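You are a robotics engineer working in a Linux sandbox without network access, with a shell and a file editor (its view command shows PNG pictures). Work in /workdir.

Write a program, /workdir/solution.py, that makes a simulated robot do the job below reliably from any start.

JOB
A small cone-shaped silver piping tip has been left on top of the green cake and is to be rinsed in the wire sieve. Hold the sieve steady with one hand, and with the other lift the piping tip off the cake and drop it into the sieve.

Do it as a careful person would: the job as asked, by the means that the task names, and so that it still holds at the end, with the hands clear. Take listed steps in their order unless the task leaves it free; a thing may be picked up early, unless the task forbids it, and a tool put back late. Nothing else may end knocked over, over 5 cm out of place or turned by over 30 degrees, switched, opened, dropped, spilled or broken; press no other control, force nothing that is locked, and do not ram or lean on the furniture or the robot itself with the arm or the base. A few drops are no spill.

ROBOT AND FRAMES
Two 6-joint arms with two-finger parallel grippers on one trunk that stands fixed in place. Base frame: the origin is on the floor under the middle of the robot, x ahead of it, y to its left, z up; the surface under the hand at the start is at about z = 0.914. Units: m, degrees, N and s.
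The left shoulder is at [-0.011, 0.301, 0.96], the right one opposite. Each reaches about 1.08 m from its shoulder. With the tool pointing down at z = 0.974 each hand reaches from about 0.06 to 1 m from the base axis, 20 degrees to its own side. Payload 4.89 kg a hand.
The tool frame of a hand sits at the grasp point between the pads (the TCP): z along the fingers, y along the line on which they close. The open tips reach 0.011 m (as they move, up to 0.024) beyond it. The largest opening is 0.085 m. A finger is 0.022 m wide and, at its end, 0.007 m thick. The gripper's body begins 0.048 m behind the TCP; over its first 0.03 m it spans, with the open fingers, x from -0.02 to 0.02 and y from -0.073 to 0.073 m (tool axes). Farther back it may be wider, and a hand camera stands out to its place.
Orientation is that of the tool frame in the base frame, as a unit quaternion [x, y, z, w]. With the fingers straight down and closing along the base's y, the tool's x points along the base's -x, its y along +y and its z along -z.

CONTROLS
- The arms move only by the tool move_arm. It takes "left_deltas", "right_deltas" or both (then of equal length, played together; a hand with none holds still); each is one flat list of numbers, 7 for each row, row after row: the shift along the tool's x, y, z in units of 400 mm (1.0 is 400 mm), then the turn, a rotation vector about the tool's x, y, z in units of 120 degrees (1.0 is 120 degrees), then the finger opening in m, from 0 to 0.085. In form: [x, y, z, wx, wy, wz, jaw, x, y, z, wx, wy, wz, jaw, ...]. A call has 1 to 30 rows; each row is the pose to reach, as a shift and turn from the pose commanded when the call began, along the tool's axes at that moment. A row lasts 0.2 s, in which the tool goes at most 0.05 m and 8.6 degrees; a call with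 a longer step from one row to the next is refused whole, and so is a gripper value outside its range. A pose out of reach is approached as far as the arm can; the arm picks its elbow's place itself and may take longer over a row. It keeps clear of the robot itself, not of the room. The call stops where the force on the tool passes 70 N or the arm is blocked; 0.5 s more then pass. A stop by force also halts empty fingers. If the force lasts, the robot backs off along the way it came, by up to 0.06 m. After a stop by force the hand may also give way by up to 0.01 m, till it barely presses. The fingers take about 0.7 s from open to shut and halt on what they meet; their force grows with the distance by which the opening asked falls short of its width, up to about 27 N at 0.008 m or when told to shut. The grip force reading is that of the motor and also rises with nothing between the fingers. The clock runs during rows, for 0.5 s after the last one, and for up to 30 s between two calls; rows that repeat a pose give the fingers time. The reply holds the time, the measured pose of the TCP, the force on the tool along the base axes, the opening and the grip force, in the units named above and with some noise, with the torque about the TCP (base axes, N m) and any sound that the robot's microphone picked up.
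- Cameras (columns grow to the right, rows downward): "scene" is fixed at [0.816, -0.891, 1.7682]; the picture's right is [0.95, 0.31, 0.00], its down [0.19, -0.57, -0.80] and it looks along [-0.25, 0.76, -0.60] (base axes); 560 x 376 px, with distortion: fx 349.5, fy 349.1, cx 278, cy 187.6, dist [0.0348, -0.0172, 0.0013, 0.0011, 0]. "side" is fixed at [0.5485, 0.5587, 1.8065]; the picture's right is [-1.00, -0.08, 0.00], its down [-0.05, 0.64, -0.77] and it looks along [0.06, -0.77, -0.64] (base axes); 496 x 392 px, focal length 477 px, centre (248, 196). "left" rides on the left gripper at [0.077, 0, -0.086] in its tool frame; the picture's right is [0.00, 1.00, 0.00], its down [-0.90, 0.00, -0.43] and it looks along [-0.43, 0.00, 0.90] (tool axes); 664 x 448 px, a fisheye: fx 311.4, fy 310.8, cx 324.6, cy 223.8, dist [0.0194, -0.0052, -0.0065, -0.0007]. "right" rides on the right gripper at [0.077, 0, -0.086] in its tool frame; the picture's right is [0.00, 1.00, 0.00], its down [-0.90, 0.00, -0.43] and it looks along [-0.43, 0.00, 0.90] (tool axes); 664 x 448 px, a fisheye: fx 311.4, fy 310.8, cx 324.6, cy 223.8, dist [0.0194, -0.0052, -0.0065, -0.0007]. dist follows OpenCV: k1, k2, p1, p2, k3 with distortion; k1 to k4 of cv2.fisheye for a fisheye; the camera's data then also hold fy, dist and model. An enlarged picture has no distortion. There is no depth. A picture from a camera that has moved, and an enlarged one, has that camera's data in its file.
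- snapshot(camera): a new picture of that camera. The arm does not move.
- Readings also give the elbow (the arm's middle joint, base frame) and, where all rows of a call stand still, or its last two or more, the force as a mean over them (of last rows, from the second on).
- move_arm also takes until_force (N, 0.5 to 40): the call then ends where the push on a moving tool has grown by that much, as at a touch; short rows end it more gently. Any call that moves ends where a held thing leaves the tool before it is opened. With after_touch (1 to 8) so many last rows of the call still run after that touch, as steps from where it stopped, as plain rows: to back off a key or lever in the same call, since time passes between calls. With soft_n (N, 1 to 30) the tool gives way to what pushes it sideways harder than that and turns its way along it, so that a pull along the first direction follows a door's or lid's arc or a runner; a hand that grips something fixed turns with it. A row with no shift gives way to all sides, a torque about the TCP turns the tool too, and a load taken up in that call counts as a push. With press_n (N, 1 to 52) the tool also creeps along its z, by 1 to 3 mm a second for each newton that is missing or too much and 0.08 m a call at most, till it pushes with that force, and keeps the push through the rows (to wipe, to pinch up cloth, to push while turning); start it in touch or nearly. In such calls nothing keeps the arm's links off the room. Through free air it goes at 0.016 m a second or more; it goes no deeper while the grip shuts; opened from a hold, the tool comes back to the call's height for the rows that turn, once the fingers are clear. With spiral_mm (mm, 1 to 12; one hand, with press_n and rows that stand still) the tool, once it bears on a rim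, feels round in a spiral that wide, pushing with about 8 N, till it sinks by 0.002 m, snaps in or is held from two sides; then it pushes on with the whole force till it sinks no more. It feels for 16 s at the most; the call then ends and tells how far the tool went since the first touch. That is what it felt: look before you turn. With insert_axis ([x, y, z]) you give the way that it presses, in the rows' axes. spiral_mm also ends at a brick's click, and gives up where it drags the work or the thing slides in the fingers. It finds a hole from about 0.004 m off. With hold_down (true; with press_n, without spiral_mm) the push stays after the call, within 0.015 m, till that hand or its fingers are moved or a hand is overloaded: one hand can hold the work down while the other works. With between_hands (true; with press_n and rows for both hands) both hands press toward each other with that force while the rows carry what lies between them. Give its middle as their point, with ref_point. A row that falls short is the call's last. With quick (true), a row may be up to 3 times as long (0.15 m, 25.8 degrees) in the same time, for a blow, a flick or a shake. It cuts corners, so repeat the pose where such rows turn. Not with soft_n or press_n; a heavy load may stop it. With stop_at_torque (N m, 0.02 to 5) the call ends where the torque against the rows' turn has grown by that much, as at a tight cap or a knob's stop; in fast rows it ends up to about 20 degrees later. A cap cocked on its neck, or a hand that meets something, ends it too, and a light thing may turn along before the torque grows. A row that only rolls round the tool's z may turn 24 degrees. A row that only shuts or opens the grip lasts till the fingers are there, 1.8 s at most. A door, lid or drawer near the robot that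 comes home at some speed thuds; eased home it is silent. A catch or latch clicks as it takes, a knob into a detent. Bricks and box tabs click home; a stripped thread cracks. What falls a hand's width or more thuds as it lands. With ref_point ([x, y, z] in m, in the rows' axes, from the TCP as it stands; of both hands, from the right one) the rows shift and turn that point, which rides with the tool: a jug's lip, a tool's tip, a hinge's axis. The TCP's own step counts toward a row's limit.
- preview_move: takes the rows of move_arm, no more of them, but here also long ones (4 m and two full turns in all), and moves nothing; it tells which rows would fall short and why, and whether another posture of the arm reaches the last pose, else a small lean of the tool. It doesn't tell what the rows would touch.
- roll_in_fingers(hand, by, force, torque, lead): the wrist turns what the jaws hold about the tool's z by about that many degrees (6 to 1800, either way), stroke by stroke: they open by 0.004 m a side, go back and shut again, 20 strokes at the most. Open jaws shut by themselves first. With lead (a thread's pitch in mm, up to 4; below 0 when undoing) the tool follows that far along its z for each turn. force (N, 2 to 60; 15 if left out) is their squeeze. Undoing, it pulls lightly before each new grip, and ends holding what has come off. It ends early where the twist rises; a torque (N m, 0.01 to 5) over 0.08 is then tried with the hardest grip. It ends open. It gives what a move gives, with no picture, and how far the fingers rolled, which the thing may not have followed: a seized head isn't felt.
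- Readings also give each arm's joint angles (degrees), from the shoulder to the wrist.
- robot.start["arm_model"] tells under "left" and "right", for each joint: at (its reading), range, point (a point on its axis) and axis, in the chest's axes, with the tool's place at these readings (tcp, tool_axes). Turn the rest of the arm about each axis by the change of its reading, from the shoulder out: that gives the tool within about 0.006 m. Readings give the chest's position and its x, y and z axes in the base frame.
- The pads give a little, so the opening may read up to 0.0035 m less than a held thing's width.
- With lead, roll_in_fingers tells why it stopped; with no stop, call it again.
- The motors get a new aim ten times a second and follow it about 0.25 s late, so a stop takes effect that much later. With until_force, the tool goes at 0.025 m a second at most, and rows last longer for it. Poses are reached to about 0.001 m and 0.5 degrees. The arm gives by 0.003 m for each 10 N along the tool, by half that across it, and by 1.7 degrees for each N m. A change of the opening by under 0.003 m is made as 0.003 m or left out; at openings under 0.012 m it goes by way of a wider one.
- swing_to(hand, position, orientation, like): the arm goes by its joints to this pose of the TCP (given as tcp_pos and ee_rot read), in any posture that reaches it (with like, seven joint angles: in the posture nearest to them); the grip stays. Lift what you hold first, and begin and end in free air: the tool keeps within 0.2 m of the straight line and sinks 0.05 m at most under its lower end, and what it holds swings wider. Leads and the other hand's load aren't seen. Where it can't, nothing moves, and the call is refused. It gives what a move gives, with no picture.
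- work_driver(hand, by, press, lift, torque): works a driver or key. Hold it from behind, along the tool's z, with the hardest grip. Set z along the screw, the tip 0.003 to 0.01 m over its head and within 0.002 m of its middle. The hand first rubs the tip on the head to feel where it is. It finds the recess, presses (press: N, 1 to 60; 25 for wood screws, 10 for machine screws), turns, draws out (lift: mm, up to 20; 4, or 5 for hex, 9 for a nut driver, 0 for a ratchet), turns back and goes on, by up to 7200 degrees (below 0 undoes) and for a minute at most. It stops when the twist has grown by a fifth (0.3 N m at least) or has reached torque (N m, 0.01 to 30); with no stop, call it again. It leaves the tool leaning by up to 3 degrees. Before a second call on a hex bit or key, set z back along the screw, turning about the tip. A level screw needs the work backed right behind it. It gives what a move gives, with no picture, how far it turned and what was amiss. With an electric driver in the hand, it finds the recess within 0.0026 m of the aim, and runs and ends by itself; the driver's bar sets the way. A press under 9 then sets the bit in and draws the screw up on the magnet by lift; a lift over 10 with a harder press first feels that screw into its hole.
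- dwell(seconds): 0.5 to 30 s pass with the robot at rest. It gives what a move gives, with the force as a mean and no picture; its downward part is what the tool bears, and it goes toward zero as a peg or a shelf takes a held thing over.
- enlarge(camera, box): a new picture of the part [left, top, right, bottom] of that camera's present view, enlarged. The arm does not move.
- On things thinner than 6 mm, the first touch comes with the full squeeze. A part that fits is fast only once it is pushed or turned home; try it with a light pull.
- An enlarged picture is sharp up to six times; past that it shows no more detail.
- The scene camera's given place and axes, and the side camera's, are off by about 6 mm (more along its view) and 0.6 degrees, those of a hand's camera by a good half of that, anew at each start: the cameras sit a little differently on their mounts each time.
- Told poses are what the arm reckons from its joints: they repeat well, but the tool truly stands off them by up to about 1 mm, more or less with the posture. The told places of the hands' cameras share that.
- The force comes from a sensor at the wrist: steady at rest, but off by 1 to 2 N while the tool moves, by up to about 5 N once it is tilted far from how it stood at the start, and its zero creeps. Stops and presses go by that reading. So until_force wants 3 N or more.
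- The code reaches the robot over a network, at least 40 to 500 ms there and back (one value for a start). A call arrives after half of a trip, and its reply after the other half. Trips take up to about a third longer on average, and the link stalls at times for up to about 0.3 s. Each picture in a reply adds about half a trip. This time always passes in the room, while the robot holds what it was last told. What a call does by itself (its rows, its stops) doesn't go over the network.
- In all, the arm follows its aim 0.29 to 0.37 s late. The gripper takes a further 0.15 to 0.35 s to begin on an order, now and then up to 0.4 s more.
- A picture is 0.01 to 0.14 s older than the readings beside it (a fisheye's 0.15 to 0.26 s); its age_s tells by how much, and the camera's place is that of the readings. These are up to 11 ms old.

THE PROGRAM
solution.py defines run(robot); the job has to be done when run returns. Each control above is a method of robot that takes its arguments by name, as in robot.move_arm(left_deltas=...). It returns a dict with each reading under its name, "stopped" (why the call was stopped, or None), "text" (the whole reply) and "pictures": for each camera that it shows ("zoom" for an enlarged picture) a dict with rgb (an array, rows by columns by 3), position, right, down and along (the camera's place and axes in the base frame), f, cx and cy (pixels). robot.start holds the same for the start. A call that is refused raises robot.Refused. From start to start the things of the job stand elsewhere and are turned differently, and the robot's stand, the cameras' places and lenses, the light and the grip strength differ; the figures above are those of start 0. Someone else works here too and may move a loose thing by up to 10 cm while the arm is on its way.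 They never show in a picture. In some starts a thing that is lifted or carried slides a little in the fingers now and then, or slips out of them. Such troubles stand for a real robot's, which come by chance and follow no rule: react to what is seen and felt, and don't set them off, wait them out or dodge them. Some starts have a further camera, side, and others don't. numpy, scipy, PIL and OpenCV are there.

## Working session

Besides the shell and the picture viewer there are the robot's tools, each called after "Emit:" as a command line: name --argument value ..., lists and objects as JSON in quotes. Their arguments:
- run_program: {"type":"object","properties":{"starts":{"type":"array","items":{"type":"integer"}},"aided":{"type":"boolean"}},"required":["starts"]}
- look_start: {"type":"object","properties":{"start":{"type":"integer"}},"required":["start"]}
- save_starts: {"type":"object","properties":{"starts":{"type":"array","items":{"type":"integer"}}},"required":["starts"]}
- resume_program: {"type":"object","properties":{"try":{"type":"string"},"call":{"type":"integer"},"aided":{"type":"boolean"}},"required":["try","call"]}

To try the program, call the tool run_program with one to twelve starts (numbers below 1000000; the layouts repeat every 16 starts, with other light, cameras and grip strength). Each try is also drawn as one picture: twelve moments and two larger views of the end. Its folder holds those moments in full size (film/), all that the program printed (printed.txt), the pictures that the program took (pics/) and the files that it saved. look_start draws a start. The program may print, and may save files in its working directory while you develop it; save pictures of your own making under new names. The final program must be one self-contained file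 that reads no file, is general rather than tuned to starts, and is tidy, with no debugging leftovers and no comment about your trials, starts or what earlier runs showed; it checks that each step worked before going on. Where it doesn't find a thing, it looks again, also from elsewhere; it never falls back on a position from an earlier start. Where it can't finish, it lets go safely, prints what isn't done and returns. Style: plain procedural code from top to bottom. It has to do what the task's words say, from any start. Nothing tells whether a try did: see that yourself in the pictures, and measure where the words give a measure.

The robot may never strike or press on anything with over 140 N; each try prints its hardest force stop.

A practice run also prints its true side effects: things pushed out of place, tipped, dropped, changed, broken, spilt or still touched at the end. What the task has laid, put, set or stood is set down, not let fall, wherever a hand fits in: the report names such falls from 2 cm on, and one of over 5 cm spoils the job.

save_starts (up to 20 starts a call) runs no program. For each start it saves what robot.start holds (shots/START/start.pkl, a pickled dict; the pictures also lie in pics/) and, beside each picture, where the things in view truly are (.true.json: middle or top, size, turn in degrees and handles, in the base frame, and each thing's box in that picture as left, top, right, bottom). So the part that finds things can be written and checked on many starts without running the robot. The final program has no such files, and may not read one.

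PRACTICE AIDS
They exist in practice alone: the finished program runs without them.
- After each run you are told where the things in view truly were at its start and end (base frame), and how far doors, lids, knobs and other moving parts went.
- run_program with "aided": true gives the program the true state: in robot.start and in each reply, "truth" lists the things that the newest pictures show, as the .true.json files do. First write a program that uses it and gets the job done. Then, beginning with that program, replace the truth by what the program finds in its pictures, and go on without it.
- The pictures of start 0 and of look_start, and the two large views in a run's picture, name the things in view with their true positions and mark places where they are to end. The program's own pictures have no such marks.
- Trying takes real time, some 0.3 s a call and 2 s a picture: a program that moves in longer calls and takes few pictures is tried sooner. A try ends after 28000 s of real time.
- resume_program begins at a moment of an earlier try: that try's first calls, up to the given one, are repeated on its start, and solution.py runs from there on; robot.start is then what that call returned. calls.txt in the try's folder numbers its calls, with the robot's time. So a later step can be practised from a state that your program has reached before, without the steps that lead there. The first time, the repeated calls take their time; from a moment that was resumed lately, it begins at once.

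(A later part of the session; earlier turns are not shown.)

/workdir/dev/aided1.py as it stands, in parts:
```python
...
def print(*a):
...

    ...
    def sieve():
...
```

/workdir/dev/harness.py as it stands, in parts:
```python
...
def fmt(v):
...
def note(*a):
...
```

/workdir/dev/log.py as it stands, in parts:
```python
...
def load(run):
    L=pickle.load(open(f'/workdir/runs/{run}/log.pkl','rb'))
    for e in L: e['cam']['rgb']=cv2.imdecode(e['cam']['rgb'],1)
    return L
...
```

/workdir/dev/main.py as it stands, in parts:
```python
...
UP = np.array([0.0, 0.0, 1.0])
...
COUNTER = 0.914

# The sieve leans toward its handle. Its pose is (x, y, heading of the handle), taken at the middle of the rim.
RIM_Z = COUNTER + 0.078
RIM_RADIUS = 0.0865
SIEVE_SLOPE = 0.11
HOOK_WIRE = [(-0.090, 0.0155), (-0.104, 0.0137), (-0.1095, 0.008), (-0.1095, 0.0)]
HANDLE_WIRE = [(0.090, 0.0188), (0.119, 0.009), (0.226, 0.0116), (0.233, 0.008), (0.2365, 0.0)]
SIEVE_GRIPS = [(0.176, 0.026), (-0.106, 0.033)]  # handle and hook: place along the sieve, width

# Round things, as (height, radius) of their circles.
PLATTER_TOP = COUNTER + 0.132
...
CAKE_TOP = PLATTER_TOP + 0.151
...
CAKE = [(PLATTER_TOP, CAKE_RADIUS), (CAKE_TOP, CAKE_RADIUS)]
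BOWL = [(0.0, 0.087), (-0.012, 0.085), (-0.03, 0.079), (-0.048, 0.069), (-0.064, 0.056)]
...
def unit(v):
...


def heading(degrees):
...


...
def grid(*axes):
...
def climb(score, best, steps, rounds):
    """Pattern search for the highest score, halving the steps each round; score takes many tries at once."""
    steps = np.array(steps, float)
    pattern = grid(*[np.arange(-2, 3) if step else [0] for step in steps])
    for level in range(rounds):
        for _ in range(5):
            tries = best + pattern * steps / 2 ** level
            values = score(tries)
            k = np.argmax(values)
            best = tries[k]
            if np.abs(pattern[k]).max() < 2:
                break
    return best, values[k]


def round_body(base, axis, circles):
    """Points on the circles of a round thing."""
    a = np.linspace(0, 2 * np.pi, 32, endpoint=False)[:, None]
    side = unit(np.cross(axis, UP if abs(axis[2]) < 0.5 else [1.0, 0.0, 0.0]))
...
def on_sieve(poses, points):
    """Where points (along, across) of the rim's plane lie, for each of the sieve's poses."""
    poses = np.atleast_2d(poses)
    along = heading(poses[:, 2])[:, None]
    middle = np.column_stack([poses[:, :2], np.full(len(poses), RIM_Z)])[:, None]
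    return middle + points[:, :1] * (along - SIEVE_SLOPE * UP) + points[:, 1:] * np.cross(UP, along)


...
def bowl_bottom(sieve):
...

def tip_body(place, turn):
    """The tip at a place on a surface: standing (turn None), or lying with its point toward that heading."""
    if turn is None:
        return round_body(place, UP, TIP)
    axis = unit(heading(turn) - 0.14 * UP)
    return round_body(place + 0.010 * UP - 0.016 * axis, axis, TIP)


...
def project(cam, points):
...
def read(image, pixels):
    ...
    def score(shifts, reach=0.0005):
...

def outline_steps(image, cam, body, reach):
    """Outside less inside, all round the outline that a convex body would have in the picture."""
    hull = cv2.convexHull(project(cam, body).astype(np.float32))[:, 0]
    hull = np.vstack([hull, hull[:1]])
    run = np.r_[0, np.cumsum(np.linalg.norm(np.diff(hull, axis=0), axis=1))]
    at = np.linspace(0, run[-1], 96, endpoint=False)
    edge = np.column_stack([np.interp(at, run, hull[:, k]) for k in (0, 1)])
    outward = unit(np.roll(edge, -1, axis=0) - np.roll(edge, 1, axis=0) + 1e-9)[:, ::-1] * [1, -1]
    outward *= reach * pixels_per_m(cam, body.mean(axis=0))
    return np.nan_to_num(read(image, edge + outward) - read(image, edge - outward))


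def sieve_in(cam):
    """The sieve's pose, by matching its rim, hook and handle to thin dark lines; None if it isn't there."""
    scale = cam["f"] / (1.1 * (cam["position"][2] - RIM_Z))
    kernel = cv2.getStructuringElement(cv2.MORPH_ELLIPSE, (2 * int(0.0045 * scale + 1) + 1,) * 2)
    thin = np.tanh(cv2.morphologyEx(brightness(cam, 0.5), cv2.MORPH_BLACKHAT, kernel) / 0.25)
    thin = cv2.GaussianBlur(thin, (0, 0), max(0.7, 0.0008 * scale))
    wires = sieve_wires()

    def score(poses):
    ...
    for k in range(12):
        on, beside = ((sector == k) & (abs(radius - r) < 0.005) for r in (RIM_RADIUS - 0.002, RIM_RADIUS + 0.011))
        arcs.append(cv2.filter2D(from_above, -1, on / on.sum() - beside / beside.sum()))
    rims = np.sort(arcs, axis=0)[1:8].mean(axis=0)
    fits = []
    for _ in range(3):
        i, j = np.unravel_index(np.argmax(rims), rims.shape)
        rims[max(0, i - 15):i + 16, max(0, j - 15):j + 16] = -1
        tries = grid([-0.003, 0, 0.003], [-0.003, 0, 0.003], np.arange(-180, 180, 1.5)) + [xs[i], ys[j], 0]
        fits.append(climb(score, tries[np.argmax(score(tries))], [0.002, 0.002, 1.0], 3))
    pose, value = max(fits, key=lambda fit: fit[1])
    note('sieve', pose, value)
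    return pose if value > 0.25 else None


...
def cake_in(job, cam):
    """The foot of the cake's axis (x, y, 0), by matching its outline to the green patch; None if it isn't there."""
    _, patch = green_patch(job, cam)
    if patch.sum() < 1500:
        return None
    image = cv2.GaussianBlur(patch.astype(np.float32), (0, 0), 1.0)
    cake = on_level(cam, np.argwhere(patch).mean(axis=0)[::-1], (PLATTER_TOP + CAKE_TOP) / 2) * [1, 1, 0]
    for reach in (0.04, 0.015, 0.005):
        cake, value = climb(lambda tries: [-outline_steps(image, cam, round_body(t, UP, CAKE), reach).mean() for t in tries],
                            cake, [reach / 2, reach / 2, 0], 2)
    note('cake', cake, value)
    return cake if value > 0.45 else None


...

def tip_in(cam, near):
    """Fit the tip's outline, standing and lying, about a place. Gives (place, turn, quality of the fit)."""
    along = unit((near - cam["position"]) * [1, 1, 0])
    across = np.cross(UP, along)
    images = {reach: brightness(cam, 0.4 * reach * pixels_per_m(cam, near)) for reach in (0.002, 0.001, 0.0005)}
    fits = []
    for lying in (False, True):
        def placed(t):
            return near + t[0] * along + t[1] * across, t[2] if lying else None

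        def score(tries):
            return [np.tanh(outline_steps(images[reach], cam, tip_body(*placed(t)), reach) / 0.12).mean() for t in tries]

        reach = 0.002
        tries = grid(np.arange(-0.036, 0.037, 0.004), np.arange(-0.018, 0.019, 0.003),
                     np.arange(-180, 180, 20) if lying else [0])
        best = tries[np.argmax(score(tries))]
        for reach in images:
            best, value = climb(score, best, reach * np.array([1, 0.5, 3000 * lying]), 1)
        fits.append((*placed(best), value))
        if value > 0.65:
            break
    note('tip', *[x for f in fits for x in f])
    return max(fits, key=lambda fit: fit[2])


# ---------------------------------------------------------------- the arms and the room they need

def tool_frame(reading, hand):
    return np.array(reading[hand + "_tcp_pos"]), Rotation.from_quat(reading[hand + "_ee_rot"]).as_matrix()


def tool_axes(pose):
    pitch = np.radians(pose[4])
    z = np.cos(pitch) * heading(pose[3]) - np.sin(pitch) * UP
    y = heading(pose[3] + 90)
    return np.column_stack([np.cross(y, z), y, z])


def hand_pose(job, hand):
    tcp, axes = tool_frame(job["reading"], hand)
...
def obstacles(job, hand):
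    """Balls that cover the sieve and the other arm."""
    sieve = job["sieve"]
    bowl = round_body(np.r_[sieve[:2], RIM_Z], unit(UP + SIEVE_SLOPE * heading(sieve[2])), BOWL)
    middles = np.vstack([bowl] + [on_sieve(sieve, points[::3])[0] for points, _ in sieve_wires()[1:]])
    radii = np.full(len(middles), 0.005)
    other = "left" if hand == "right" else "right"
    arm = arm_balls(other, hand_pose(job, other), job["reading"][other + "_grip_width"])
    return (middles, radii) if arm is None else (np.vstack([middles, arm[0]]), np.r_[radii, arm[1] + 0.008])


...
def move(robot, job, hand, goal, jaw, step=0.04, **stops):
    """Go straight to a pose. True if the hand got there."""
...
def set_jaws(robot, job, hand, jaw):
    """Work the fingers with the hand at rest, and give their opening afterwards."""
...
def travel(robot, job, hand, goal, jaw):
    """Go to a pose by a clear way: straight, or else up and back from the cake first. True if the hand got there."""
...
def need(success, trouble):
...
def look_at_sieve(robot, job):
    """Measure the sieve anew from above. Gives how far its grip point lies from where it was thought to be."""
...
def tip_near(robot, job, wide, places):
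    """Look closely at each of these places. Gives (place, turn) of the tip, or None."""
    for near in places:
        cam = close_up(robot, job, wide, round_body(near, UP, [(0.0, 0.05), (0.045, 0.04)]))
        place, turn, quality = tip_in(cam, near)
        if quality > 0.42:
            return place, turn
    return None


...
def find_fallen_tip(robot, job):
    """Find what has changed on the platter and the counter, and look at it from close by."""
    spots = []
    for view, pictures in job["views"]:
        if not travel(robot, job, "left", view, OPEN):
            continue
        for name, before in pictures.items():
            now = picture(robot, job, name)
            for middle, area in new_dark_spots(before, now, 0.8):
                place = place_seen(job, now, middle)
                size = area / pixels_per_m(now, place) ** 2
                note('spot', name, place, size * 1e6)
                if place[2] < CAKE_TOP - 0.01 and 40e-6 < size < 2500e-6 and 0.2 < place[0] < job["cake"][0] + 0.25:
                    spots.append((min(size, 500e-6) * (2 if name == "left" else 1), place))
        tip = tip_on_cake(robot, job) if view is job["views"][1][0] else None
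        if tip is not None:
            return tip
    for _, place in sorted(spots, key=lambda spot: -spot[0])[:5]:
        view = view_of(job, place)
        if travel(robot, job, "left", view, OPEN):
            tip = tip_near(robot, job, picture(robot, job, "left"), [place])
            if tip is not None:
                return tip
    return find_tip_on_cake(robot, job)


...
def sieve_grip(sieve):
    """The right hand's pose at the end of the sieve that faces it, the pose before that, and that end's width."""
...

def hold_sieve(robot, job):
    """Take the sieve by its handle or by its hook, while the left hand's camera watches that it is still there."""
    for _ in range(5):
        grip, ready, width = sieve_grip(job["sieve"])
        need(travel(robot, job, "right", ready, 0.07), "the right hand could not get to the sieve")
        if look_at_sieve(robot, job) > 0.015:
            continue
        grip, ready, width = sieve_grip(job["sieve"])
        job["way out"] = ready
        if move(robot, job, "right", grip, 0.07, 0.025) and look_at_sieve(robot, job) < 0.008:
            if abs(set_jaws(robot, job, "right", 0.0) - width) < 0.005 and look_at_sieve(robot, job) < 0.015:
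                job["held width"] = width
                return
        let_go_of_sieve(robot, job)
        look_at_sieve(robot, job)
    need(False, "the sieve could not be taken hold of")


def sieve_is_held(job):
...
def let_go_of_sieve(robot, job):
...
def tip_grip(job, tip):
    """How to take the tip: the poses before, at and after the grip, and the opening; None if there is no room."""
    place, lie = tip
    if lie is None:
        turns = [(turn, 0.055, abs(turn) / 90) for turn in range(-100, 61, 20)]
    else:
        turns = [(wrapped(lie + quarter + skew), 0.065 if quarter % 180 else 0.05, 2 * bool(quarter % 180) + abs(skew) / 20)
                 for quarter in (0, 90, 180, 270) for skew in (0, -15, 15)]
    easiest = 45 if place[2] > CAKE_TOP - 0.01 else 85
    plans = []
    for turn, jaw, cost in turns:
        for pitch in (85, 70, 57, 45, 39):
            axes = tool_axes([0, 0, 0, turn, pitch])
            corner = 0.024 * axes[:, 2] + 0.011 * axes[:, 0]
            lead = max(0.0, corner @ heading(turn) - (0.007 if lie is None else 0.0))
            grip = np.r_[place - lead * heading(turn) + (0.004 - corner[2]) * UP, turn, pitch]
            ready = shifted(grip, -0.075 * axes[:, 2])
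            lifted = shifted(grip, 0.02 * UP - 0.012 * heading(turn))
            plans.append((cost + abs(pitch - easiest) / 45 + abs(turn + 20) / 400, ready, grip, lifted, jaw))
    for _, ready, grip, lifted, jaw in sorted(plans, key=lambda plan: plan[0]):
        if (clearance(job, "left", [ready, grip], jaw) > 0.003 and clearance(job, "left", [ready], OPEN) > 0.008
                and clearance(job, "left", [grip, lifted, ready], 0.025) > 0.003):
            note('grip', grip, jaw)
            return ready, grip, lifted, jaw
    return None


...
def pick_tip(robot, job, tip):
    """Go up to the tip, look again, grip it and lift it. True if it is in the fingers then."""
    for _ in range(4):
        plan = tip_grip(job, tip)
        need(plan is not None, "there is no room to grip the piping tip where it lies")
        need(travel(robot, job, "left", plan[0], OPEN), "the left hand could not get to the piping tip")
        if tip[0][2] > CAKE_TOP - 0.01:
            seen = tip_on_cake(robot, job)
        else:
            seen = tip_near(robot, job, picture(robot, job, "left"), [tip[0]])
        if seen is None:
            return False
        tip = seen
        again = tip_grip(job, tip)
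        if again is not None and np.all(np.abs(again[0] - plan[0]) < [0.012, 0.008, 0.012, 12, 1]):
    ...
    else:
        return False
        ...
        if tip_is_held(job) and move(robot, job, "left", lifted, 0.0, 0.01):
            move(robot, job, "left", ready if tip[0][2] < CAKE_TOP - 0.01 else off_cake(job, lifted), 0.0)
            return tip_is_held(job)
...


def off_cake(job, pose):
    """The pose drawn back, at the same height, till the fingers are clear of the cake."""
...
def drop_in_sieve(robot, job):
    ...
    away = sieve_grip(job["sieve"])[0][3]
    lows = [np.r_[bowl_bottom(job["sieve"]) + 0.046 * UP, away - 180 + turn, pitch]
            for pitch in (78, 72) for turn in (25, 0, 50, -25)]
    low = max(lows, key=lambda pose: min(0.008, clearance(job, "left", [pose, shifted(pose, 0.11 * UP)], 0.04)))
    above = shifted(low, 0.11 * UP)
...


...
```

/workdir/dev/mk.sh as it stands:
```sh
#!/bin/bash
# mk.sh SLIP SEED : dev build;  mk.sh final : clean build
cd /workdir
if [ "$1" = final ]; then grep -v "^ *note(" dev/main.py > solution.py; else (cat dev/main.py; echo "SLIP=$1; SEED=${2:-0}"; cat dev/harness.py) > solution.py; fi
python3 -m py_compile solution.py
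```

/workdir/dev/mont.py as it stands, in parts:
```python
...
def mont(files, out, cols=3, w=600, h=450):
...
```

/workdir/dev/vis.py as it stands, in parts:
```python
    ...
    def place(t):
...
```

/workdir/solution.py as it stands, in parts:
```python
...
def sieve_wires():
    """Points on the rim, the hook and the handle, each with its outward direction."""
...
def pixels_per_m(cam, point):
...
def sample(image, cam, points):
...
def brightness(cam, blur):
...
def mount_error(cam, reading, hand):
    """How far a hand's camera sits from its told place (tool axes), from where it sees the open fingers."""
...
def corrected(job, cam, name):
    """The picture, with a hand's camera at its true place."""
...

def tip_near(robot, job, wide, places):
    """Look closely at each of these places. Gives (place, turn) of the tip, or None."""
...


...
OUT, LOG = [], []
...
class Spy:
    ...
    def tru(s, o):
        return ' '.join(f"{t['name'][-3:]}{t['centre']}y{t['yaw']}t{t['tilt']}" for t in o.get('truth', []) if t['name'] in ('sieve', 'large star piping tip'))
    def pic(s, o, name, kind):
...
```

View /workdir/pics/m.png

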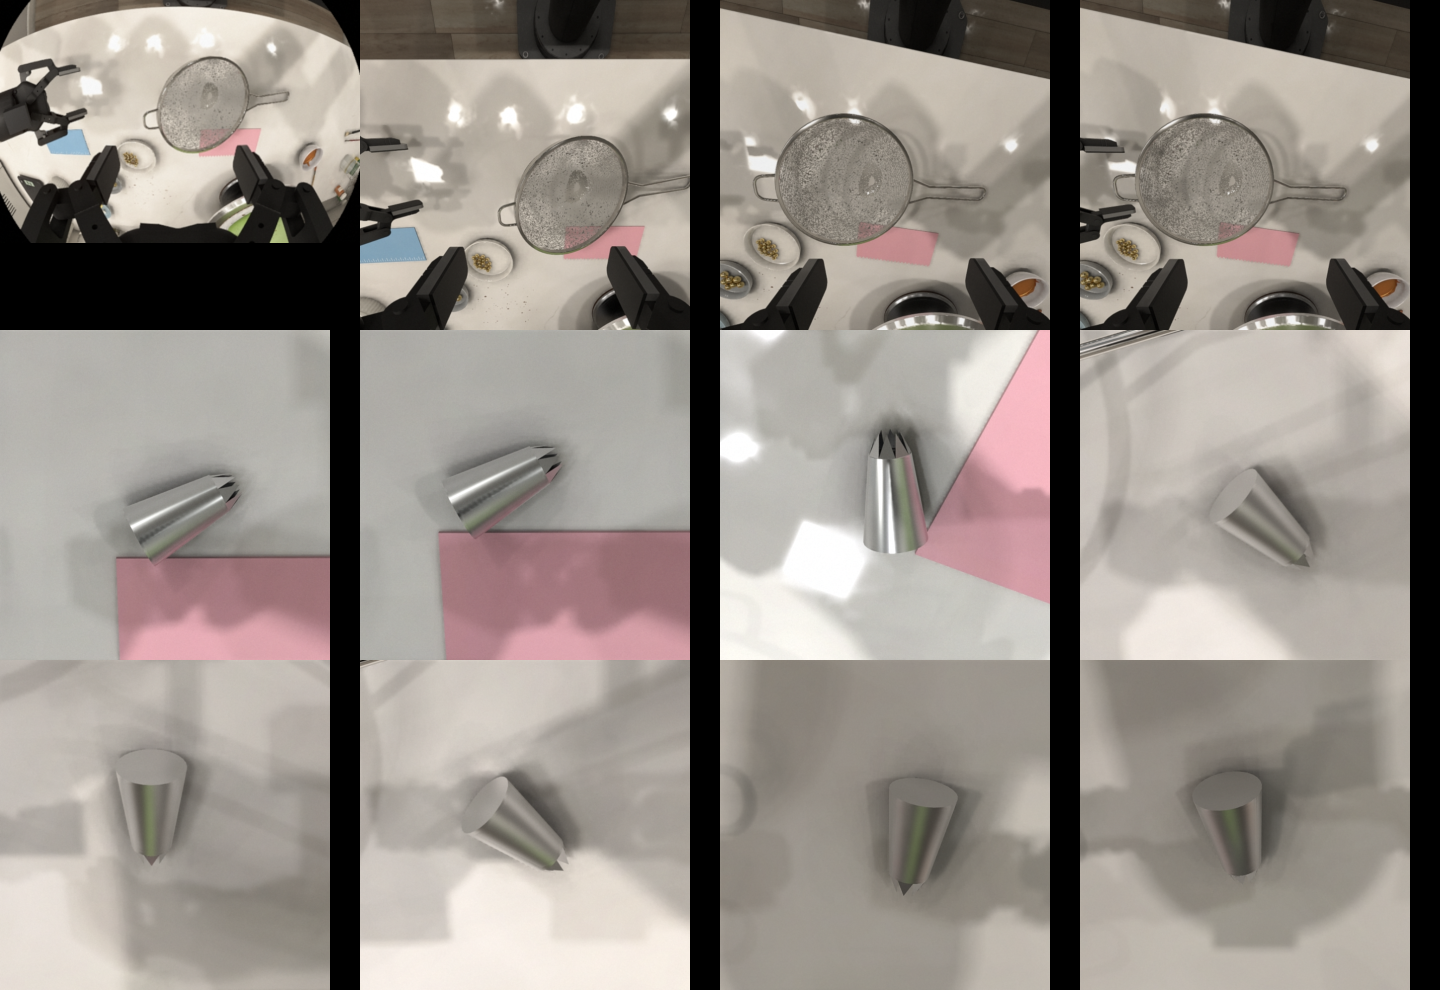

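```bash
cd /workdir && cat > dev/t10.py <<'E'
import sys; sys.path.insert(0,'dev'); sys.path.insert(0,'.')
from log import load
import solution as S, cv2, numpy as np
from scipy.optimize import minimize
from scipy.spatial.transform import Rotation as R
def fixcam(L,i,run):
    import pickle
    st=pickle.load(open(f"shots/{run.split('start')[1]}/start.pkl",'rb'))
    job={'reading':L[i]['read'],'mount':{'left':S.mount_error(st['pictures']['left'],st,'left')}}
    return S.corrected(job,L[i]['cam'],'left')
if __name__=='__main__':
  run='008_start5'; L=load(run); W=S.sieve_wires()
  for i,p0 in ((3,[.467,-.1995,.992,89.75,6.3,0]),(5,[.502,-.078,1.0,91,21,0]),(7,[.502,-.078,1.0,91,21,0]),(9,[.502,-.078,1.0,91,21,0]),(11,[.502,-.078,1.0,91,21,0])):
    cam=fixcam(L,i,run)
    scale = cam["f"] / (1.1 * (cam["position"][2] - 0.992))
    kernel = cv2.getStructuringElement(cv2.MORPH_ELLIPSE, (2 * int(0.0045 * scale + 1) + 1,) * 2)
    thin0 = np.tanh(cv2.morphologyEx(S.brightness(cam, 0.5), cv2.MORPH_BLACKHAT, kernel) / 0.25)
    p=np.array(p0,float); sc=np.array([.002,.002,.002,1,1,1])
    for bl in (0.003,0.0015,0.0008):
        thin=cv2.GaussianBlur(thin0,(0,0),bl*scale)
        def pts(p,q): return p[:3]+np.c_[q*[1.006,1],np.zeros(len(q))]@R.from_euler('ZYX',p[3:],degrees=True).as_matrix().T
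        def f(x):
            return -sum(w*np.nan_to_num(S.sample(thin,cam,pts(x*sc,q))-S.sample(thin,cam,pts(x*sc,q+.006*o))).mean() for (q,o),w in zip(W,(.45,.1,.45)))
        r=minimize(f,p/sc,method='Nelder-Mead',options=dict(initial_simplex=np.vstack([p/sc,p/sc+np.eye(6)*2]),maxiter=2000)); p=r.x*sc
    print(i,np.round(p,4),-r.fun)
E
python3 dev/t10.py
```

```text
3 [ 0.4662 -0.1993  0.9919 89.5505  6.4278 -3.4813] 0.6576992273330688
5 [ 5.01500e-01 -8.21000e-02  1.00060e+00  9.16072e+01  2.15604e+01
  3.80440e+00] 0.6488723754882812
7 [ 5.03100e-01 -8.25000e-02  9.99500e-01  9.18444e+01  2.12659e+01
  3.04970e+00] 0.7546999454498291
9 [ 5.03000e-01 -8.25000e-02  9.98900e-01  9.17581e+01  2.13046e+01
  2.55320e+00] 0.7196259498596191
11 [ 5.02900e-01 -8.25000e-02  9.98500e-01  9.17247e+01  2.11807e+01
  2.43150e+00] 0.6927729249000549
```

```bash
cd /workdir && python3 - <<'E'
p='dev/main.py'; s=open(p).read()
def rep(a,b):
    global s
    assert s.count(a)==1,(s.count(a),a); s=s.replace(a,b)
rep('''# The sieve leans toward its handle. Its pose is (x, y, heading of the handle), taken at the middle of the rim.
RIM_Z = COUNTER + 0.078
RIM_RADIUS = 0.0865
SIEVE_SLOPE = 0.11
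HOOK_WIRE = [(-0.090, 0.0155), (-0.104, 0.0137), (-0.1095, 0.008), (-0.1095, 0.0)]
HANDLE_WIRE = [(0.090, 0.0188), (0.119, 0.009), (0.226, 0.0116), (0.233, 0.008), (0.2365, 0.0)]
SIEVE_GRIPS = [(0.176, 0.026), (-0.106, 0.033)]  # handle and hook: place along the sieve, width
''','''# The sieve's pose is (x, y, heading of the handle, lean toward the handle), taken at the middle of the rim.
SIEVE_LEANS = (6.3, 21.3)  # standing on its bottom, and rocked over till the handle rests on the counter
RIM_Z = COUNTER + 0.078
RIM_RADIUS = 0.0865
HOOK_WIRE = [(-0.0905, 0.0155), (-0.1046, 0.0137), (-0.110, 0.008), (-0.110, 0.0)]
HANDLE_WIRE = [(0.0905, 0.0188), (0.120, 0.009), (0.2274, 0.0116), (0.2344, 0.008), (0.238, 0.0)]
SIEVE_GRIPS = [(0.166, 0.0255), (-0.1066, 0.033)]  # handle and hook: place along the sieve, width
''')
rep('''    along = heading(poses[:, 2])[:, None]
    middle = np.column_stack([poses[:, :2], np.full(len(poses), RIM_Z)])[:, None]
    return middle + points[:, :1] * (along - SIEVE_SLOPE * UP) + points[:, 1:] * np.cross(UP, along)
''','''    level = heading(poses[:, 2])[:, None]
    lean = np.radians(poses[:, 3])[:, None, None]
    middle = np.column_stack([poses[:, :2], np.interp(poses[:, 3], SIEVE_LEANS, (RIM_Z, RIM_Z + 0.0075))])[:, None]
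    return middle + points[:, :1] * (np.cos(lean) * level - np.sin(lean) * UP) + points[:, 1:] * np.cross(UP, level)
''')
rep('''        tries = grid([-0.003, 0, 0.003], [-0.003, 0, 0.003], np.arange(-180, 180, 1.5)) + [xs[i], ys[j], 0]
        fits.append(climb(score, tries[np.argmax(score(tries))], [0.002, 0.002, 1.0], 3))
''','''        for lean in SIEVE_LEANS:
            tries = grid(*[np.arange(-0.009, 0.01, 0.003)] * 2, np.arange(-180, 180, 3), [lean]) + [xs[i], ys[j], 0, 0]
            fits.append(climb(score, tries[np.argmax(score(tries))], [0.002, 0.002, 1.0, 0], 3))
''')
rep('''    bowl = round_body(np.r_[sieve[:2], RIM_Z], unit(UP + SIEVE_SLOPE * heading(sieve[2])), BOWL)
''','''    middle, ahead, aside = on_sieve(sieve, np.array([[0, 0], [1, 0], [0, 1]]))[0]
    bowl = round_body(middle, np.cross(ahead - middle, aside - middle), BOWL)
''')
rep('''    for _ in range(5):
        grip, ready, width = sieve_grip(job["sieve"])
        need(travel(robot, job, "right", ready, 0.07), "the right hand could not get to the sieve")
        if look_at_sieve(robot, job) > 0.015:
            continue
        grip, ready, width = sieve_grip(job["sieve"])
        job["way out"] = ready
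        if move(robot, job, "right", grip, 0.07, 0.025) and look_at_sieve(robot, job) < 0.008:
            if abs(set_jaws(robot, job, "right", 0.0) - width) < 0.005 and look_at_sieve(robot, job) < 0.015:
                job["held width"] = width
                return
        let_go_of_sieve(robot, job)
''','''    for _ in range(5):
        job["way out"] = sieve_grip(job["sieve"])[1]
        need(travel(robot, job, "right", job["way out"], 0.07), "the right hand could not get to the sieve")
        if close_in_on_sieve(robot, job):
            job["held width"] = sieve_grip(job["sieve"])[2]
            set_jaws(robot, job, "right", 0.0)
            if sieve_is_held(job) and look_at_sieve(robot, job) < 0.015:
                return
        let_go_of_sieve(robot, job)
''')
rep('''def hold_sieve(robot, job):''','''def close_in_on_sieve(robot, job):
    """Bring the open right hand down to its grip in short moves. False as soon as the sieve is seen elsewhere."""
    for share in (0.65, 0.3, 0.0):
        if look_at_sieve(robot, job) > 0.015:
            return False
        grip, ready, _ = sieve_grip(job["sieve"])
        if not move(robot, job, "right", grip + share * (ready - grip), 0.07, 0.01, until_force=6):
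            return False
    return look_at_sieve(robot, job) < 0.008


def hold_sieve(robot, job):''')
rep('''    lows = [np.r_[bowl_bottom(job["sieve"]) + 0.046 * UP, away - 180 + turn, pitch]
            for pitch in (78, 72) for turn in (25, 0, 50, -25)]
''','''    lows = [np.r_[bowl_bottom(job["sieve"]) + height * UP, away - 180 + turn, pitch]
            for height in (0.046, 0.06, 0.075) for pitch in (78, 72, 88) for turn in (25, 0, 50, -25, 75)]
''')
open(p,'w').write(s)
E
dev/mk.sh None
cat > dev/t11.py <<'E'
import sys,time,glob,pickle; sys.path.insert(0,'dev'); sys.path.insert(0,'.')
from log import load
import solution as S, numpy as np
from t10 import fixcam
def truth(t):
    b=t['tilt']>8
    return np.array(t['centre'][:2])-(0.052 if b else 0.062)*S.heading(t['yaw'])[:2]
for run,idx in (('008_start5',[2,3,4,5,6,7,9,11]),('006_start0',[2,3,5,7]),('007_start8',[2,3,5,7])):
    L=load(run)
    for i in idx:
        t0=time.time(); p=S.sieve_in(fixcam(L,i,run)); t=L[i]['truth']['sieve']
        print(run,i,S.OUT[-1],np.round(truth(t),4),t['yaw'],t['tilt'],round(time.time()-t0,1))
for s in range(16):
    st=pickle.load(open(f'shots/{s}/start.pkl','rb')); job={'reading':st,'mount':{h:S.mount_error(st['pictures'][h],st,h) for h in('left','right')}}
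    o=[]
    for h in ('right','left'):
        S.sieve_in(S.corrected(job,st['pictures'][h],h)); o.append(S.OUT[-1])
    print(s,*o)
E
python3 dev/t11.py
```

```text
008_start5 2   sieve [0.4665 -0.2 89.75 6.3] 0.5711 [ 0.4679 -0.198 ] 89.0 0 2.3
008_start5 3   sieve [0.467 -0.1995 89.75 6.3] 0.612 [ 0.4679 -0.198 ] 89.0 0 1.7
008_start5 4   sieve [0.501 -0.0825 91.75 21.3] 0.5281 [ 0.5019 -0.082 ] 91.0 15 2.1
008_start5 5   sieve [0.5015 -0.082 91.5 21.3] 0.5284 [ 0.5019 -0.082 ] 91.0 15 1.7
008_start5 6   sieve [0.502 -0.0835 91.5 21.3] 0.7007 [ 0.5019 -0.082 ] 91.0 15 2.2
008_start5 7   sieve [0.502 -0.0825 91.5 21.3] 0.7101 [ 0.5019 -0.082 ] 91.0 15 1.8
008_start5 9   sieve [0.502 -0.0825 91.5 21.3] 0.6764 [ 0.5019 -0.082 ] 91.0 15 1.8
008_start5 11   sieve [0.502 -0.0825 91.5 21.3] 0.6535 [ 0.5019 -0.082 ] 91.0 15 1.8
006_start0 2   sieve [0.48 -0.249 -95.75 6.3] 0.5261 [ 0.4814 -0.2522] -95.0 0 2.2
006_start0 3   sieve [0.4805 -0.2495 -95.75 6.3] 0.618 [ 0.4814 -0.2522] -95.0 0 1.7
006_start0 5   sieve [0.48 -0.2495 -95.75 6.3] 0.583 [ 0.4814 -0.2522] -95.0 0 2.4
006_start0 7   sieve [0.4785 -0.249 -95.75 6.3] 0.4283 [ 0.4815 -0.2523] -96.0 1 2.3
007_start8 2   sieve [0.466 0.0405 -93 6.3] 0.5781 [0.4672 0.0379] -93.0 0 2.2
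007_start8 3   sieve [0.4675 0.04 -93.25 6.3] 0.6282 [0.4672 0.0379] -93.0 0 1.7
007_start8 5   sieve [0.467 0.04 -93 6.3] 0.6143 [0.4672 0.0379] -93.0 0 1.7
007_start8 7   sieve [0.467 0.04 -93 6.3] 0.4964 [0.4672 0.0379] -93.0 0 1.7
0   sieve [0.476 -0.2515 -95.5 6.3] 0.4586   sieve [0.4755 -0.2495 -95.25 6.3] 0.3771
1   sieve [0.4505 -0.083 -81.25 6.3] 0.5067   sieve [0.451 -0.079 -79.75 6.3] 0.4642
2   sieve [0.4895 -0.2225 -80 6.3] 0.3908   sieve [0.493 -0.2255 -79.25 6.3] 0.3918
3   sieve [0.522 -0.007 98 6.3] 0.4978   sieve [0.5255 -0.0065 98.5 6.3] 0.4801
4   sieve [0.4375 -0.2945 106.8 6.3] 0.42   sieve [0.8025 -0.3345 135.8 6.3] 0.144
5   sieve [0.4675 -0.1985 89.5 6.3] 0.5408   sieve [0.4655 -0.202 89.5 6.3] 0.4402
6   sieve [0.527 -0.128 87.25 6.3] 0.4835   sieve [0.528 -0.129 87.5 6.3] 0.4511
7   sieve [0.5075 -0.0995 86.25 6.3] 0.5487   sieve [0.5105 -0.102 85.5 6.3] 0.4481
8   sieve [0.4685 0.037 -93.25 6.3] 0.5519   sieve [0.466 0.042 -93 6.3] 0.4281
9   sieve [0.537 -0.1965 93.25 6.3] 0.4194   sieve [0.538 -0.201 93.75 6.3] 0.3394
10   sieve [0.507 -0.234 86.5 6.3] 0.3764   sieve [0.5075 -0.229 86.25 6.3] 0.3509
11   sieve [0.567 -0.049 -91.75 6.3] 0.4245   sieve [0.569 -0.0455 -91.25 6.3] 0.3359
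12   sieve [0.505 -0.2655 100.2 6.3] 0.5076   sieve [0.5045 -0.2605 100.8 6.3] 0.4556
13   sieve [0.489 -0.223 98.25 6.3] 0.5659   sieve [0.492 -0.2185 98 6.3] 0.3951
14   sieve [0.5085 -0.281 98 6.3] 0.5054   sieve [0.508 -0.2805 97.25 6.3] 0.335
15   sieve [0.4515 0.1265 -87.5 6.3] 0.5134   sieve [0.452 0.125 -87.75 6.3] 0.4973
```

```bash
cd /workdir && cat > dev/t12.py <<'E'
import sys,time,glob,pickle,os; sys.path.insert(0,'dev'); sys.path.insert(0,'.')
from log import load
from mont import mont
import solution as S, numpy as np, cv2
from solution import *
def cams(pattern, sel):
    for d in sorted(glob.glob('/workdir/runs/'+pattern)):
        run=d.split('/')[-1]; s=int(run.split('start')[1])
        if not os.path.exists(f'shots/{s}/start.pkl'): continue
        L=load(run); st=pickle.load(open(f"shots/{s}/start.pkl",'rb')); m=S.mount_error(st['pictures']['left'],st,'left')
        for i,e in enumerate(L):
            t=e['truth'].get('large star piping tip')
            if t and e['tag'].startswith('zoom') and 'tip_near' in e['tag'] and sel(t):
                yield run,i,S.corrected({'reading':e['read'],'mount':{'left':m}},e['cam'],'left'),t
def edges(cam, scale):
    im=cv2.GaussianBlur(cam['rgb'].astype(np.float32),(0,0),max(1.0,0.00018*scale)); im=np.log(im.mean(axis=2)+20)
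    g=np.hypot(*np.gradient(im))
    sharp=np.hypot(*np.gradient(im-cv2.GaussianBlur(im,(0,0),0.0006*scale)))
    return im,g,sharp
if __name__=='__main__':
    ims=[]
    for run,i,cam,t in cams('008_*',lambda t:t['centre'][2]<1):
        sc=pixels_per_m(cam,np.array(t['centre'])); im,g,sharp=edges(cam,sc)
        print(run,i,sc,np.median(sharp))
        if len(ims)<12: ims+= [cv2.cvtColor((np.tanh(sharp/np.median(sharp)/8)*255).astype(np.uint8),cv2.COLOR_GRAY2BGR)]
    mont(ims,'pics/m.png',4,330,330)
E
python3 dev/t12.py
```

```text
008_start0 25 1139.2461648364538 0.0006484712
008_start2 27 5385.501150187287 0.0020965072
008_start2 29 5451.107095823516 0.0022269622
008_start2 31 5509.258018709612 0.0019102779
008_start2 33 5391.783868224245 0.002025934
008_start2 35 5515.172999663624 0.0020683496
008_start4 35 5300.211832050349 0.0016331947
008_start4 37 5450.187153736526 0.001703015
008_start4 39 5344.943590590761 0.0015382969
008_start4 41 5323.283562474531 0.0015312769
008_start6 25 5363.009173923021 0.0016369561
008_start6 27 5362.587108352158 0.0015867527
```

View /workdir/pics/m.png

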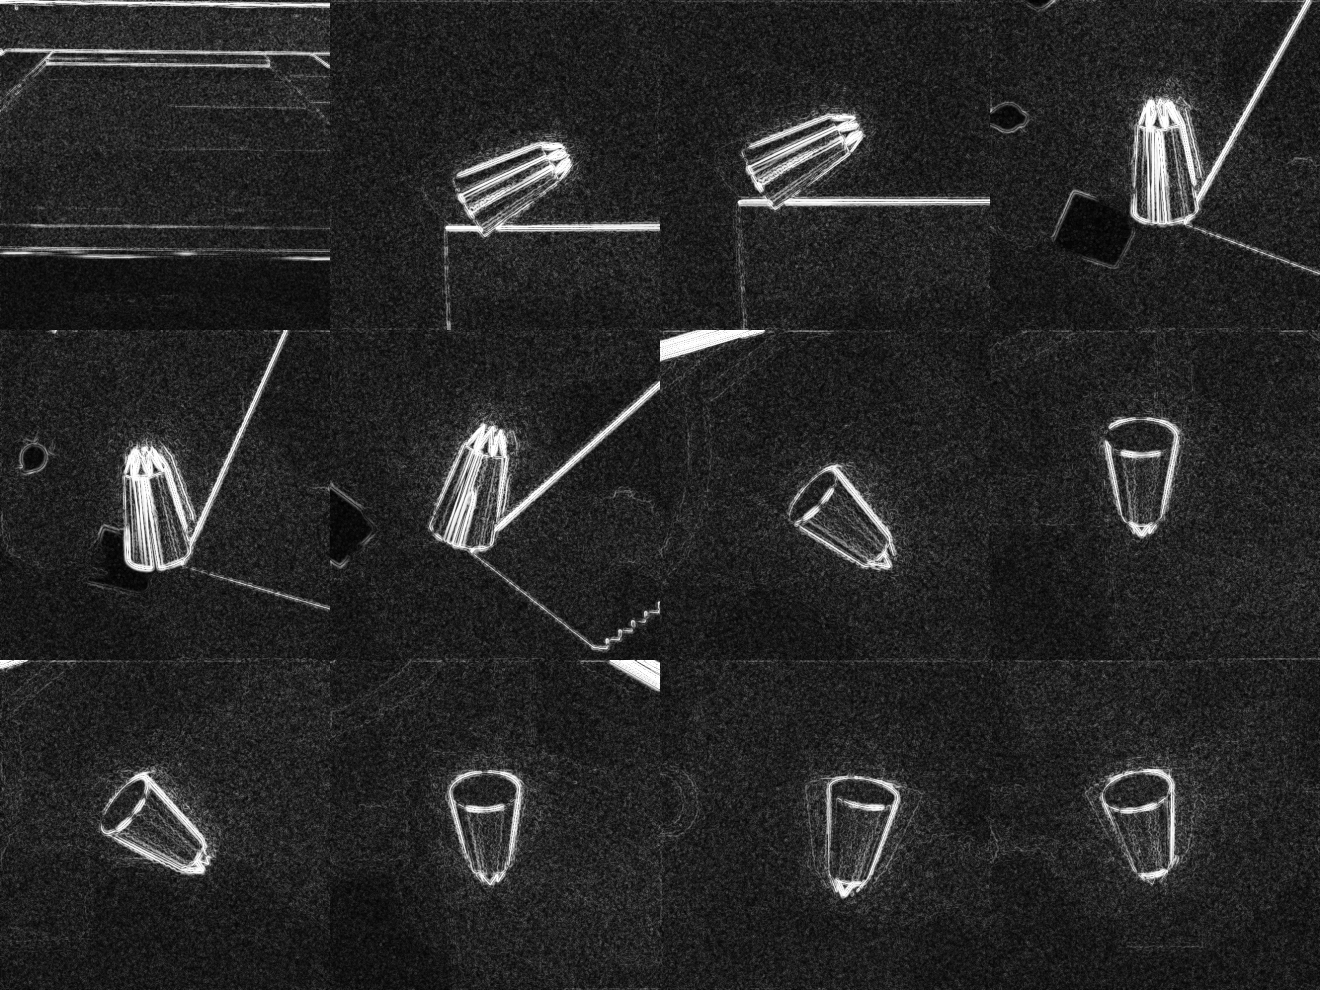

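```bash
cd /workdir && cat > dev/t13.py <<'E'
import sys; sys.path.insert(0,'dev')
from t12 import *
from multiprocessing import Pool
def outline(cam, body):
    hull = cv2.convexHull(project(cam, body).astype(np.float32))[:, 0]
    hull = np.vstack([hull, hull[:1]])
    run = np.r_[0, np.cumsum(np.linalg.norm(np.diff(hull, axis=0), axis=1))]
    at = np.linspace(0, run[-1], 96, endpoint=False)
    edge = np.column_stack([np.interp(at, run, hull[:, k]) for k in (0, 1)])
    outward = unit(np.roll(edge, -1, axis=0) - np.roll(edge, 1, axis=0) + 1e-9)[:, ::-1] * [1, -1]
    return edge, outward*pixels_per_m(cam, body.mean(axis=0))
def tip_in2(cam, near):
    along = unit((near - cam["position"]) * [1, 1, 0]); across = np.cross(UP, along)
    scale=pixels_per_m(cam,near)
    fine=brightness(cam,1.0)
    sharp=np.hypot(*np.gradient(fine-cv2.GaussianBlur(fine,(0,0),max(2.0,0.0006*scale))))
    sharp=np.tanh(sharp/(8*np.median(sharp)+1e-4))
    images={r:cv2.GaussianBlur(sharp,(0,0),r*scale) for r in (0.0012,0.0007,0.0003)}
    fits=[]
    for lying in (False,True):
        def placed(t): return near + t[0] * along + t[1] * across, t[2] if lying else None
        def score(tries):
            out=[]
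            for t in tries:
                e,o=outline(cam,tip_body(*placed(t)))
                out.append(np.nan_to_num(read(images[reach],e)-read(images[reach],e+0.003*o)).mean())
            return out
        reach=0.0012
        tries = grid(np.arange(-0.036, 0.037, 0.004), np.arange(-0.018, 0.019, 0.003), np.arange(-180, 180, 20) if lying else [0])
        best = tries[np.argmax(score(tries))]
        for reach in images:
            best,value=climb(score,best,reach*np.array([1.6,1,5000*lying]),1)
        fits.append((*placed(best),value))
    return fits
def one(a):
    run,i,cam,t=a; c=np.array(t['centre']); lev=CAKE_TOP if c[2]>1.15 else PLATTER_TOP if c[2]>1.0 else COUNTER
    rng=np.random.default_rng(i); near=np.r_[c[:2]+rng.uniform(-.008,.008,2),lev]
    t0=time.time(); f=tip_in2(cam,near); dt=time.time()-t0; k=int(f[1][2]>f[0][2]); o=S.tip_in(cam,near)
    def d(f): return f"{fmt((f[0]-c)[:2]*1000)} {None if f[1] is None else round((f[1]-t['yaw']+45)%90-45)} {f[2]:.2f}"
    return f"{run} {i} tilt{t['tilt']} sc{pixels_per_m(cam,near):.0f} new {d(f[k])} (other {f[1-k][2]:.2f}) | old {d(o)} {dt:.1f}s"
if __name__=='__main__':
    A=list(cams(sys.argv[1],eval('lambda t:'+sys.argv[2])))
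    with Pool(8) as p: print('\n'.join(p.map(one,A)))
E
nproc; python3 dev/t13.py '008_*' "0.5<t['centre'][2]<1"; python3 dev/t13.py '007_*' "t['centre'][2]>1"
```

```text
2
008_start2 27 tilt98 sc5172 new [2.818 -5.006] 0 0.46 (other 0.23) | old [-1.626 1.211] -21 0.33 8.8s
008_start2 29 tilt98 sc5289 new [2.884 -4.983] 0 0.46 (other 0.16) | old [-2.07 1.069] -20 0.36 9.9s
008_start2 31 tilt98 sc5168 new [2.546 -3.647] 0 0.47 (other 0.20) | old [4.207 7.541] -8 0.45 10.4s
008_start2 33 tilt98 sc5182 new [2.798 -4.066] 0 0.53 (other 0.21) | old [8.673 2.005] 16 0.42 12.9s
008_start2 35 tilt98 sc5287 new [2.433 -3.694] -1 0.49 (other 0.22) | old [8.306 1.891] -16 0.55 10.7s
008_start4 35 tilt98 sc5130 new [-5.192 -4.096] -9 0.51 (other 0.14) | old [-2.56 4.859] -9 0.50 8.9s
008_start4 37 tilt98 sc5169 new [-5.104 -5.338] -10 0.53 (other 0.35) | old [-7.636 -4.706] -12 0.49 12.8s
008_start4 39 tilt98 sc5121 new [-4.866 -3.461] -10 0.52 (other 0.13) | old [-7.544 -2.451] -14 0.59 8.6s
008_start4 41 tilt98 sc5005 new [-4.95 -5.298] -10 0.53 (other 0.33) | old [-7.691 -4.332] -12 0.48 8.5s
008_start6 25 tilt98 sc5208 new [-6.538 0.2692] 2 0.51 (other 0.19) | old [-5.952 5.995] -7 0.48 7.7s
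008_start6 27 tilt98 sc5089 new [-6.593 1.552] 2 0.46 (other 0.16) | old [-8.138 5.418] -1 0.46 6.4s
007_start1 14 tilt0 sc5111 new [-2.01 3.332] None 0.62 (other 0.34) | old [-2.01 3.332] None 0.80 13.4s
007_start1 16 tilt0 sc5932 new [-1.416 0.7924] None 0.57 (other 0.25) | old [-1.348 0.9899] None 0.69 13.5s
007_start10 14 tilt0 sc5192 new [-3.6 0.8083] None 0.55 (other 0.32) | old [-3.798 0.7523] None 0.71 14.1s
007_start10 16 tilt0 sc5867 new [-1.648 0.994] None 0.51 (other 0.24) | old [-1.428 0.8939] None 0.79 14.4s
007_start11 14 tilt0 sc4954 new [-7.974 0.9868] None 0.50 (other 0.34) | old [-8.399 0.8485] None 0.72 13.1s
007_start11 16 tilt0 sc5708 new [-4.468 0.872] None 0.39 (other 0.26) | old [-4.37 0.8188] None 0.54 14.4s
007_start12 14 tilt0 sc5220 new [-6.991 0.3672] None 0.62 (other 0.34) | old [-6.973 0.168] None 0.82 13.2s
007_start12 16 tilt0 sc6028 new [-2.27 0.7275] None 0.52 (other 0.31) | old [-2.91 0.6843] None 0.67 15.3s
007_start13 14 tilt0 sc5418 new [-0.6227 -0.1204] None 0.44 (other 0.29) | old [-1.203 -0.2199] None 0.84 10.6s
007_start13 16 tilt0 sc6019 new [1.056 -0.2082] None 0.38 (other 0.21) | old [1.055 -0.1082] None 0.76 12.2s
007_start14 14 tilt0 sc5012 new [-3.468 -0.406] None 0.59 (other 0.31) | old [-3.144 -0.4001] None 0.86 10.4s
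007_start14 16 tilt0 sc5767 new [-2.316 0.3316] None 0.46 (other 0.28) | old [-1.956 0.3381] None 0.80 10.9s
007_start4 14 tilt0 sc5201 new [-4.344 -0.098] None 0.55 (other 0.33) | old [-4.248 0.1038] None 0.79 9.5s
007_start4 16 tilt0 sc5935 new [-1.471 0.1296] None 0.48 (other 0.23) | old [-0.9144 -0.0787] None 0.82 9.9s
007_start6 14 tilt0 sc5313 new [-3.539 -2.09] None 0.63 (other 0.33) | old [-3.735 -2.155] None 0.88 11.7s
007_start6 16 tilt0 sc6040 new [-3.736 -0.4558] None 0.46 (other 0.28) | old [-4.434 -0.6628] None 0.71 12.1s
007_start7 14 tilt0 sc5161 new [1.138 -0.8062] None 0.39 (other 0.26) | old [0.9523 -0.8295] None 0.80 12.8s
007_start7 16 tilt0 sc5949 new [2.194 0.0891] None 0.36 (other 0.24) | old [1.574 0.1406] None 0.81 14.2s
007_start8 14 tilt0 sc4844 new [-2.514 1.726] None 0.44 (other 0.24) | old [-2.483 1.782] None 0.82 13.7s
007_start8 16 tilt0 sc5500 new [-1.979 0.3724] None 0.34 (other 0.26) | old [-1.939 0.3727] None 0.74 14.3s
007_start9 14 tilt0 sc5095 new [-4.378 -2.353] None 0.65 (other 0.37) | old [-4.781 -2.359] None 0.83 13.4s
007_start9 16 tilt0 sc5033 new [-3.164 -0.0039] None 0.57 (other 0.24) | old [-2.892 -0.1789] None 0.78 13.0s
007_start9 18 tilt0 sc6097 new [-3.644 -1.341] None 0.50 (other 0.27) | old [-4.065 -1.296] None 0.73 11.7s
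```

```bash
cd /workdir && python3 - <<'E'
p='dev/main.py'; s=open(p).read()
def rep(a,b):
    global s
    assert s.count(a)==1,(s.count(a),a); s=s.replace(a,b)
a=s.index('def outline_steps'); b=s.index('def sieve_in')
s=s[:a]+'''def outline(cam, body):
    """Pixels all round a convex body's outline, and at each the way outward, in pixels for a metre."""
    hull = cv2.convexHull(project(cam, body).astype(np.float32))[:, 0]
    hull = np.vstack([hull, hull[:1]])
    run = np.r_[0, np.cumsum(np.linalg.norm(np.diff(hull, axis=0), axis=1))]
    at = np.linspace(0, run[-1], 96, endpoint=False)
    edge = np.column_stack([np.interp(at, run, hull[:, k]) for k in (0, 1)])
    outward = unit(np.roll(edge, -1, axis=0) - np.roll(edge, 1, axis=0) + 1e-9)[:, ::-1] * [1, -1]
    return edge, outward * pixels_per_m(cam, body.mean(axis=0))


def steps_across(image, line, low, high):
    """How much the image rises from low to high (m, outward) at each point of an outline."""
    edge, outward = line
    return np.nan_to_num(read(image, edge + high * outward) - read(image, edge + low * outward))


'''+s[b:]
rep('''    for reach in (0.04, 0.015, 0.005):
        cake, value = climb(lambda tries: [-outline_steps(image, cam, round_body(t, UP, CAKE), reach).mean() for t in tries],
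                            cake, [reach / 2, reach / 2, 0], 2)
''','''
    def score(tries):
        return [steps_across(image, outline(cam, round_body(t, UP, CAKE)), reach, -reach).mean() for t in tries]

    for reach in (0.04, 0.015, 0.005):
        cake, value = climb(score, cake, [reach / 2, reach / 2, 0], 2)
''')
a=s.index('def tip_in('); b=s.index('# ---------------------------------------------------------------- the arms')
s=s[:a]+'''def tip_in(cam, near):
    """Fit the tip's outline, standing and lying, about a place. Gives (place, turn, quality of the fit).

    Its edges are sharp, unlike those of shadows. On the cake it is also darker than what is round it.
    """
    along = unit((near - cam["position"]) * [1, 1, 0])
    across = np.cross(UP, along)
    scale = pixels_per_m(cam, near)
    fine = brightness(cam, 1.0)
    sharp = np.hypot(*np.gradient(fine - cv2.GaussianBlur(fine, (0, 0), max(2.0, 0.0006 * scale))))
    sharp = np.tanh(sharp / (8 * np.median(sharp) + 1e-4))
    images = {reach: (cv2.GaussianBlur(sharp, (0, 0), 0.6 * reach * scale), brightness(cam, 0.4 * reach * scale))
              for reach in (0.002, 0.001, 0.0005)}

    def placed(t):
        return near + t[0] * along + t[1] * across, t[2] if lying else None

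    def quality(t):
        line = outline(cam, tip_body(*placed(t)))
        edges = steps_across(images[reach][0], line, 0.003, 0.0).mean()
        if not is_on_cake(near):
            return edges
        return (edges + np.tanh(steps_across(images[reach][1], line, -reach, reach) / 0.12).mean()) / 2

    def score(tries):
        return [quality(t) for t in tries]

    fits = []
    for lying in (False, True):
        reach = 0.002
        tries = grid(np.arange(-0.036, 0.037, 0.004), np.arange(-0.021, 0.022, 0.003),
                     np.arange(-180, 180, 20) if lying else [0])
        best = tries[np.argmax(score(tries))]
        for reach in images:
            best, value = climb(score, best, reach * np.array([1, 0.5, 3000 * lying]), 1)
        fits.append((*placed(best), value))
        if value > 0.55:
            break
    note('tip', *[x for f in fits for x in f])
    return max(fits, key=lambda fit: fit[2])


'''+s[b:]
rep('''def tip_body(place, turn):''','''def is_on_cake(place):
    return place[2] > CAKE_TOP - 0.01


def tip_body(place, turn):''')
rep("if place[2] < CAKE_TOP - 0.01 and 40e-6","if not is_on_cake(place) and 40e-6")
rep("easiest = 45 if place[2] > CAKE_TOP - 0.01 else 85","easiest = 45 if is_on_cake(place) else 85")
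rep("if tip[0][2] > CAKE_TOP - 0.01:","if is_on_cake(tip[0]):")
rep('''ready if tip[0][2] < CAKE_TOP - 0.01 else off_cake(job, lifted)''','''off_cake(job, lifted) if is_on_cake(tip[0]) else ready''')
rep("if quality > 0.42:","if quality > 0.33:")
open(p,'w').write(s)
E
dev/mk.sh "(0.02,0.2)" 2; sed -i 's/^        elif l.startswith((.  spot.,/        elif (l.startswith("  spot") and 0.2<float(l.split("[")[1].split()[0])<1.1 and float(l.split()[-1])>100) or l.startswith((/' dev/sum.py; tail -3 dev/sum.py
```

```text
            t=l[l.find('tip['):] if 'tip[' in l else ''
            if t and t!=globals().get('last'): print('   T',t); last=t
        elif (l.startswith("  spot") and 0.2<float(l.split("[")[1].split()[0])<1.1 and float(l.split()[-1])>100) or l.startswith(('  tip','  bowl','  grip','FORCED')) or "['" in l: print(l[:170])
```

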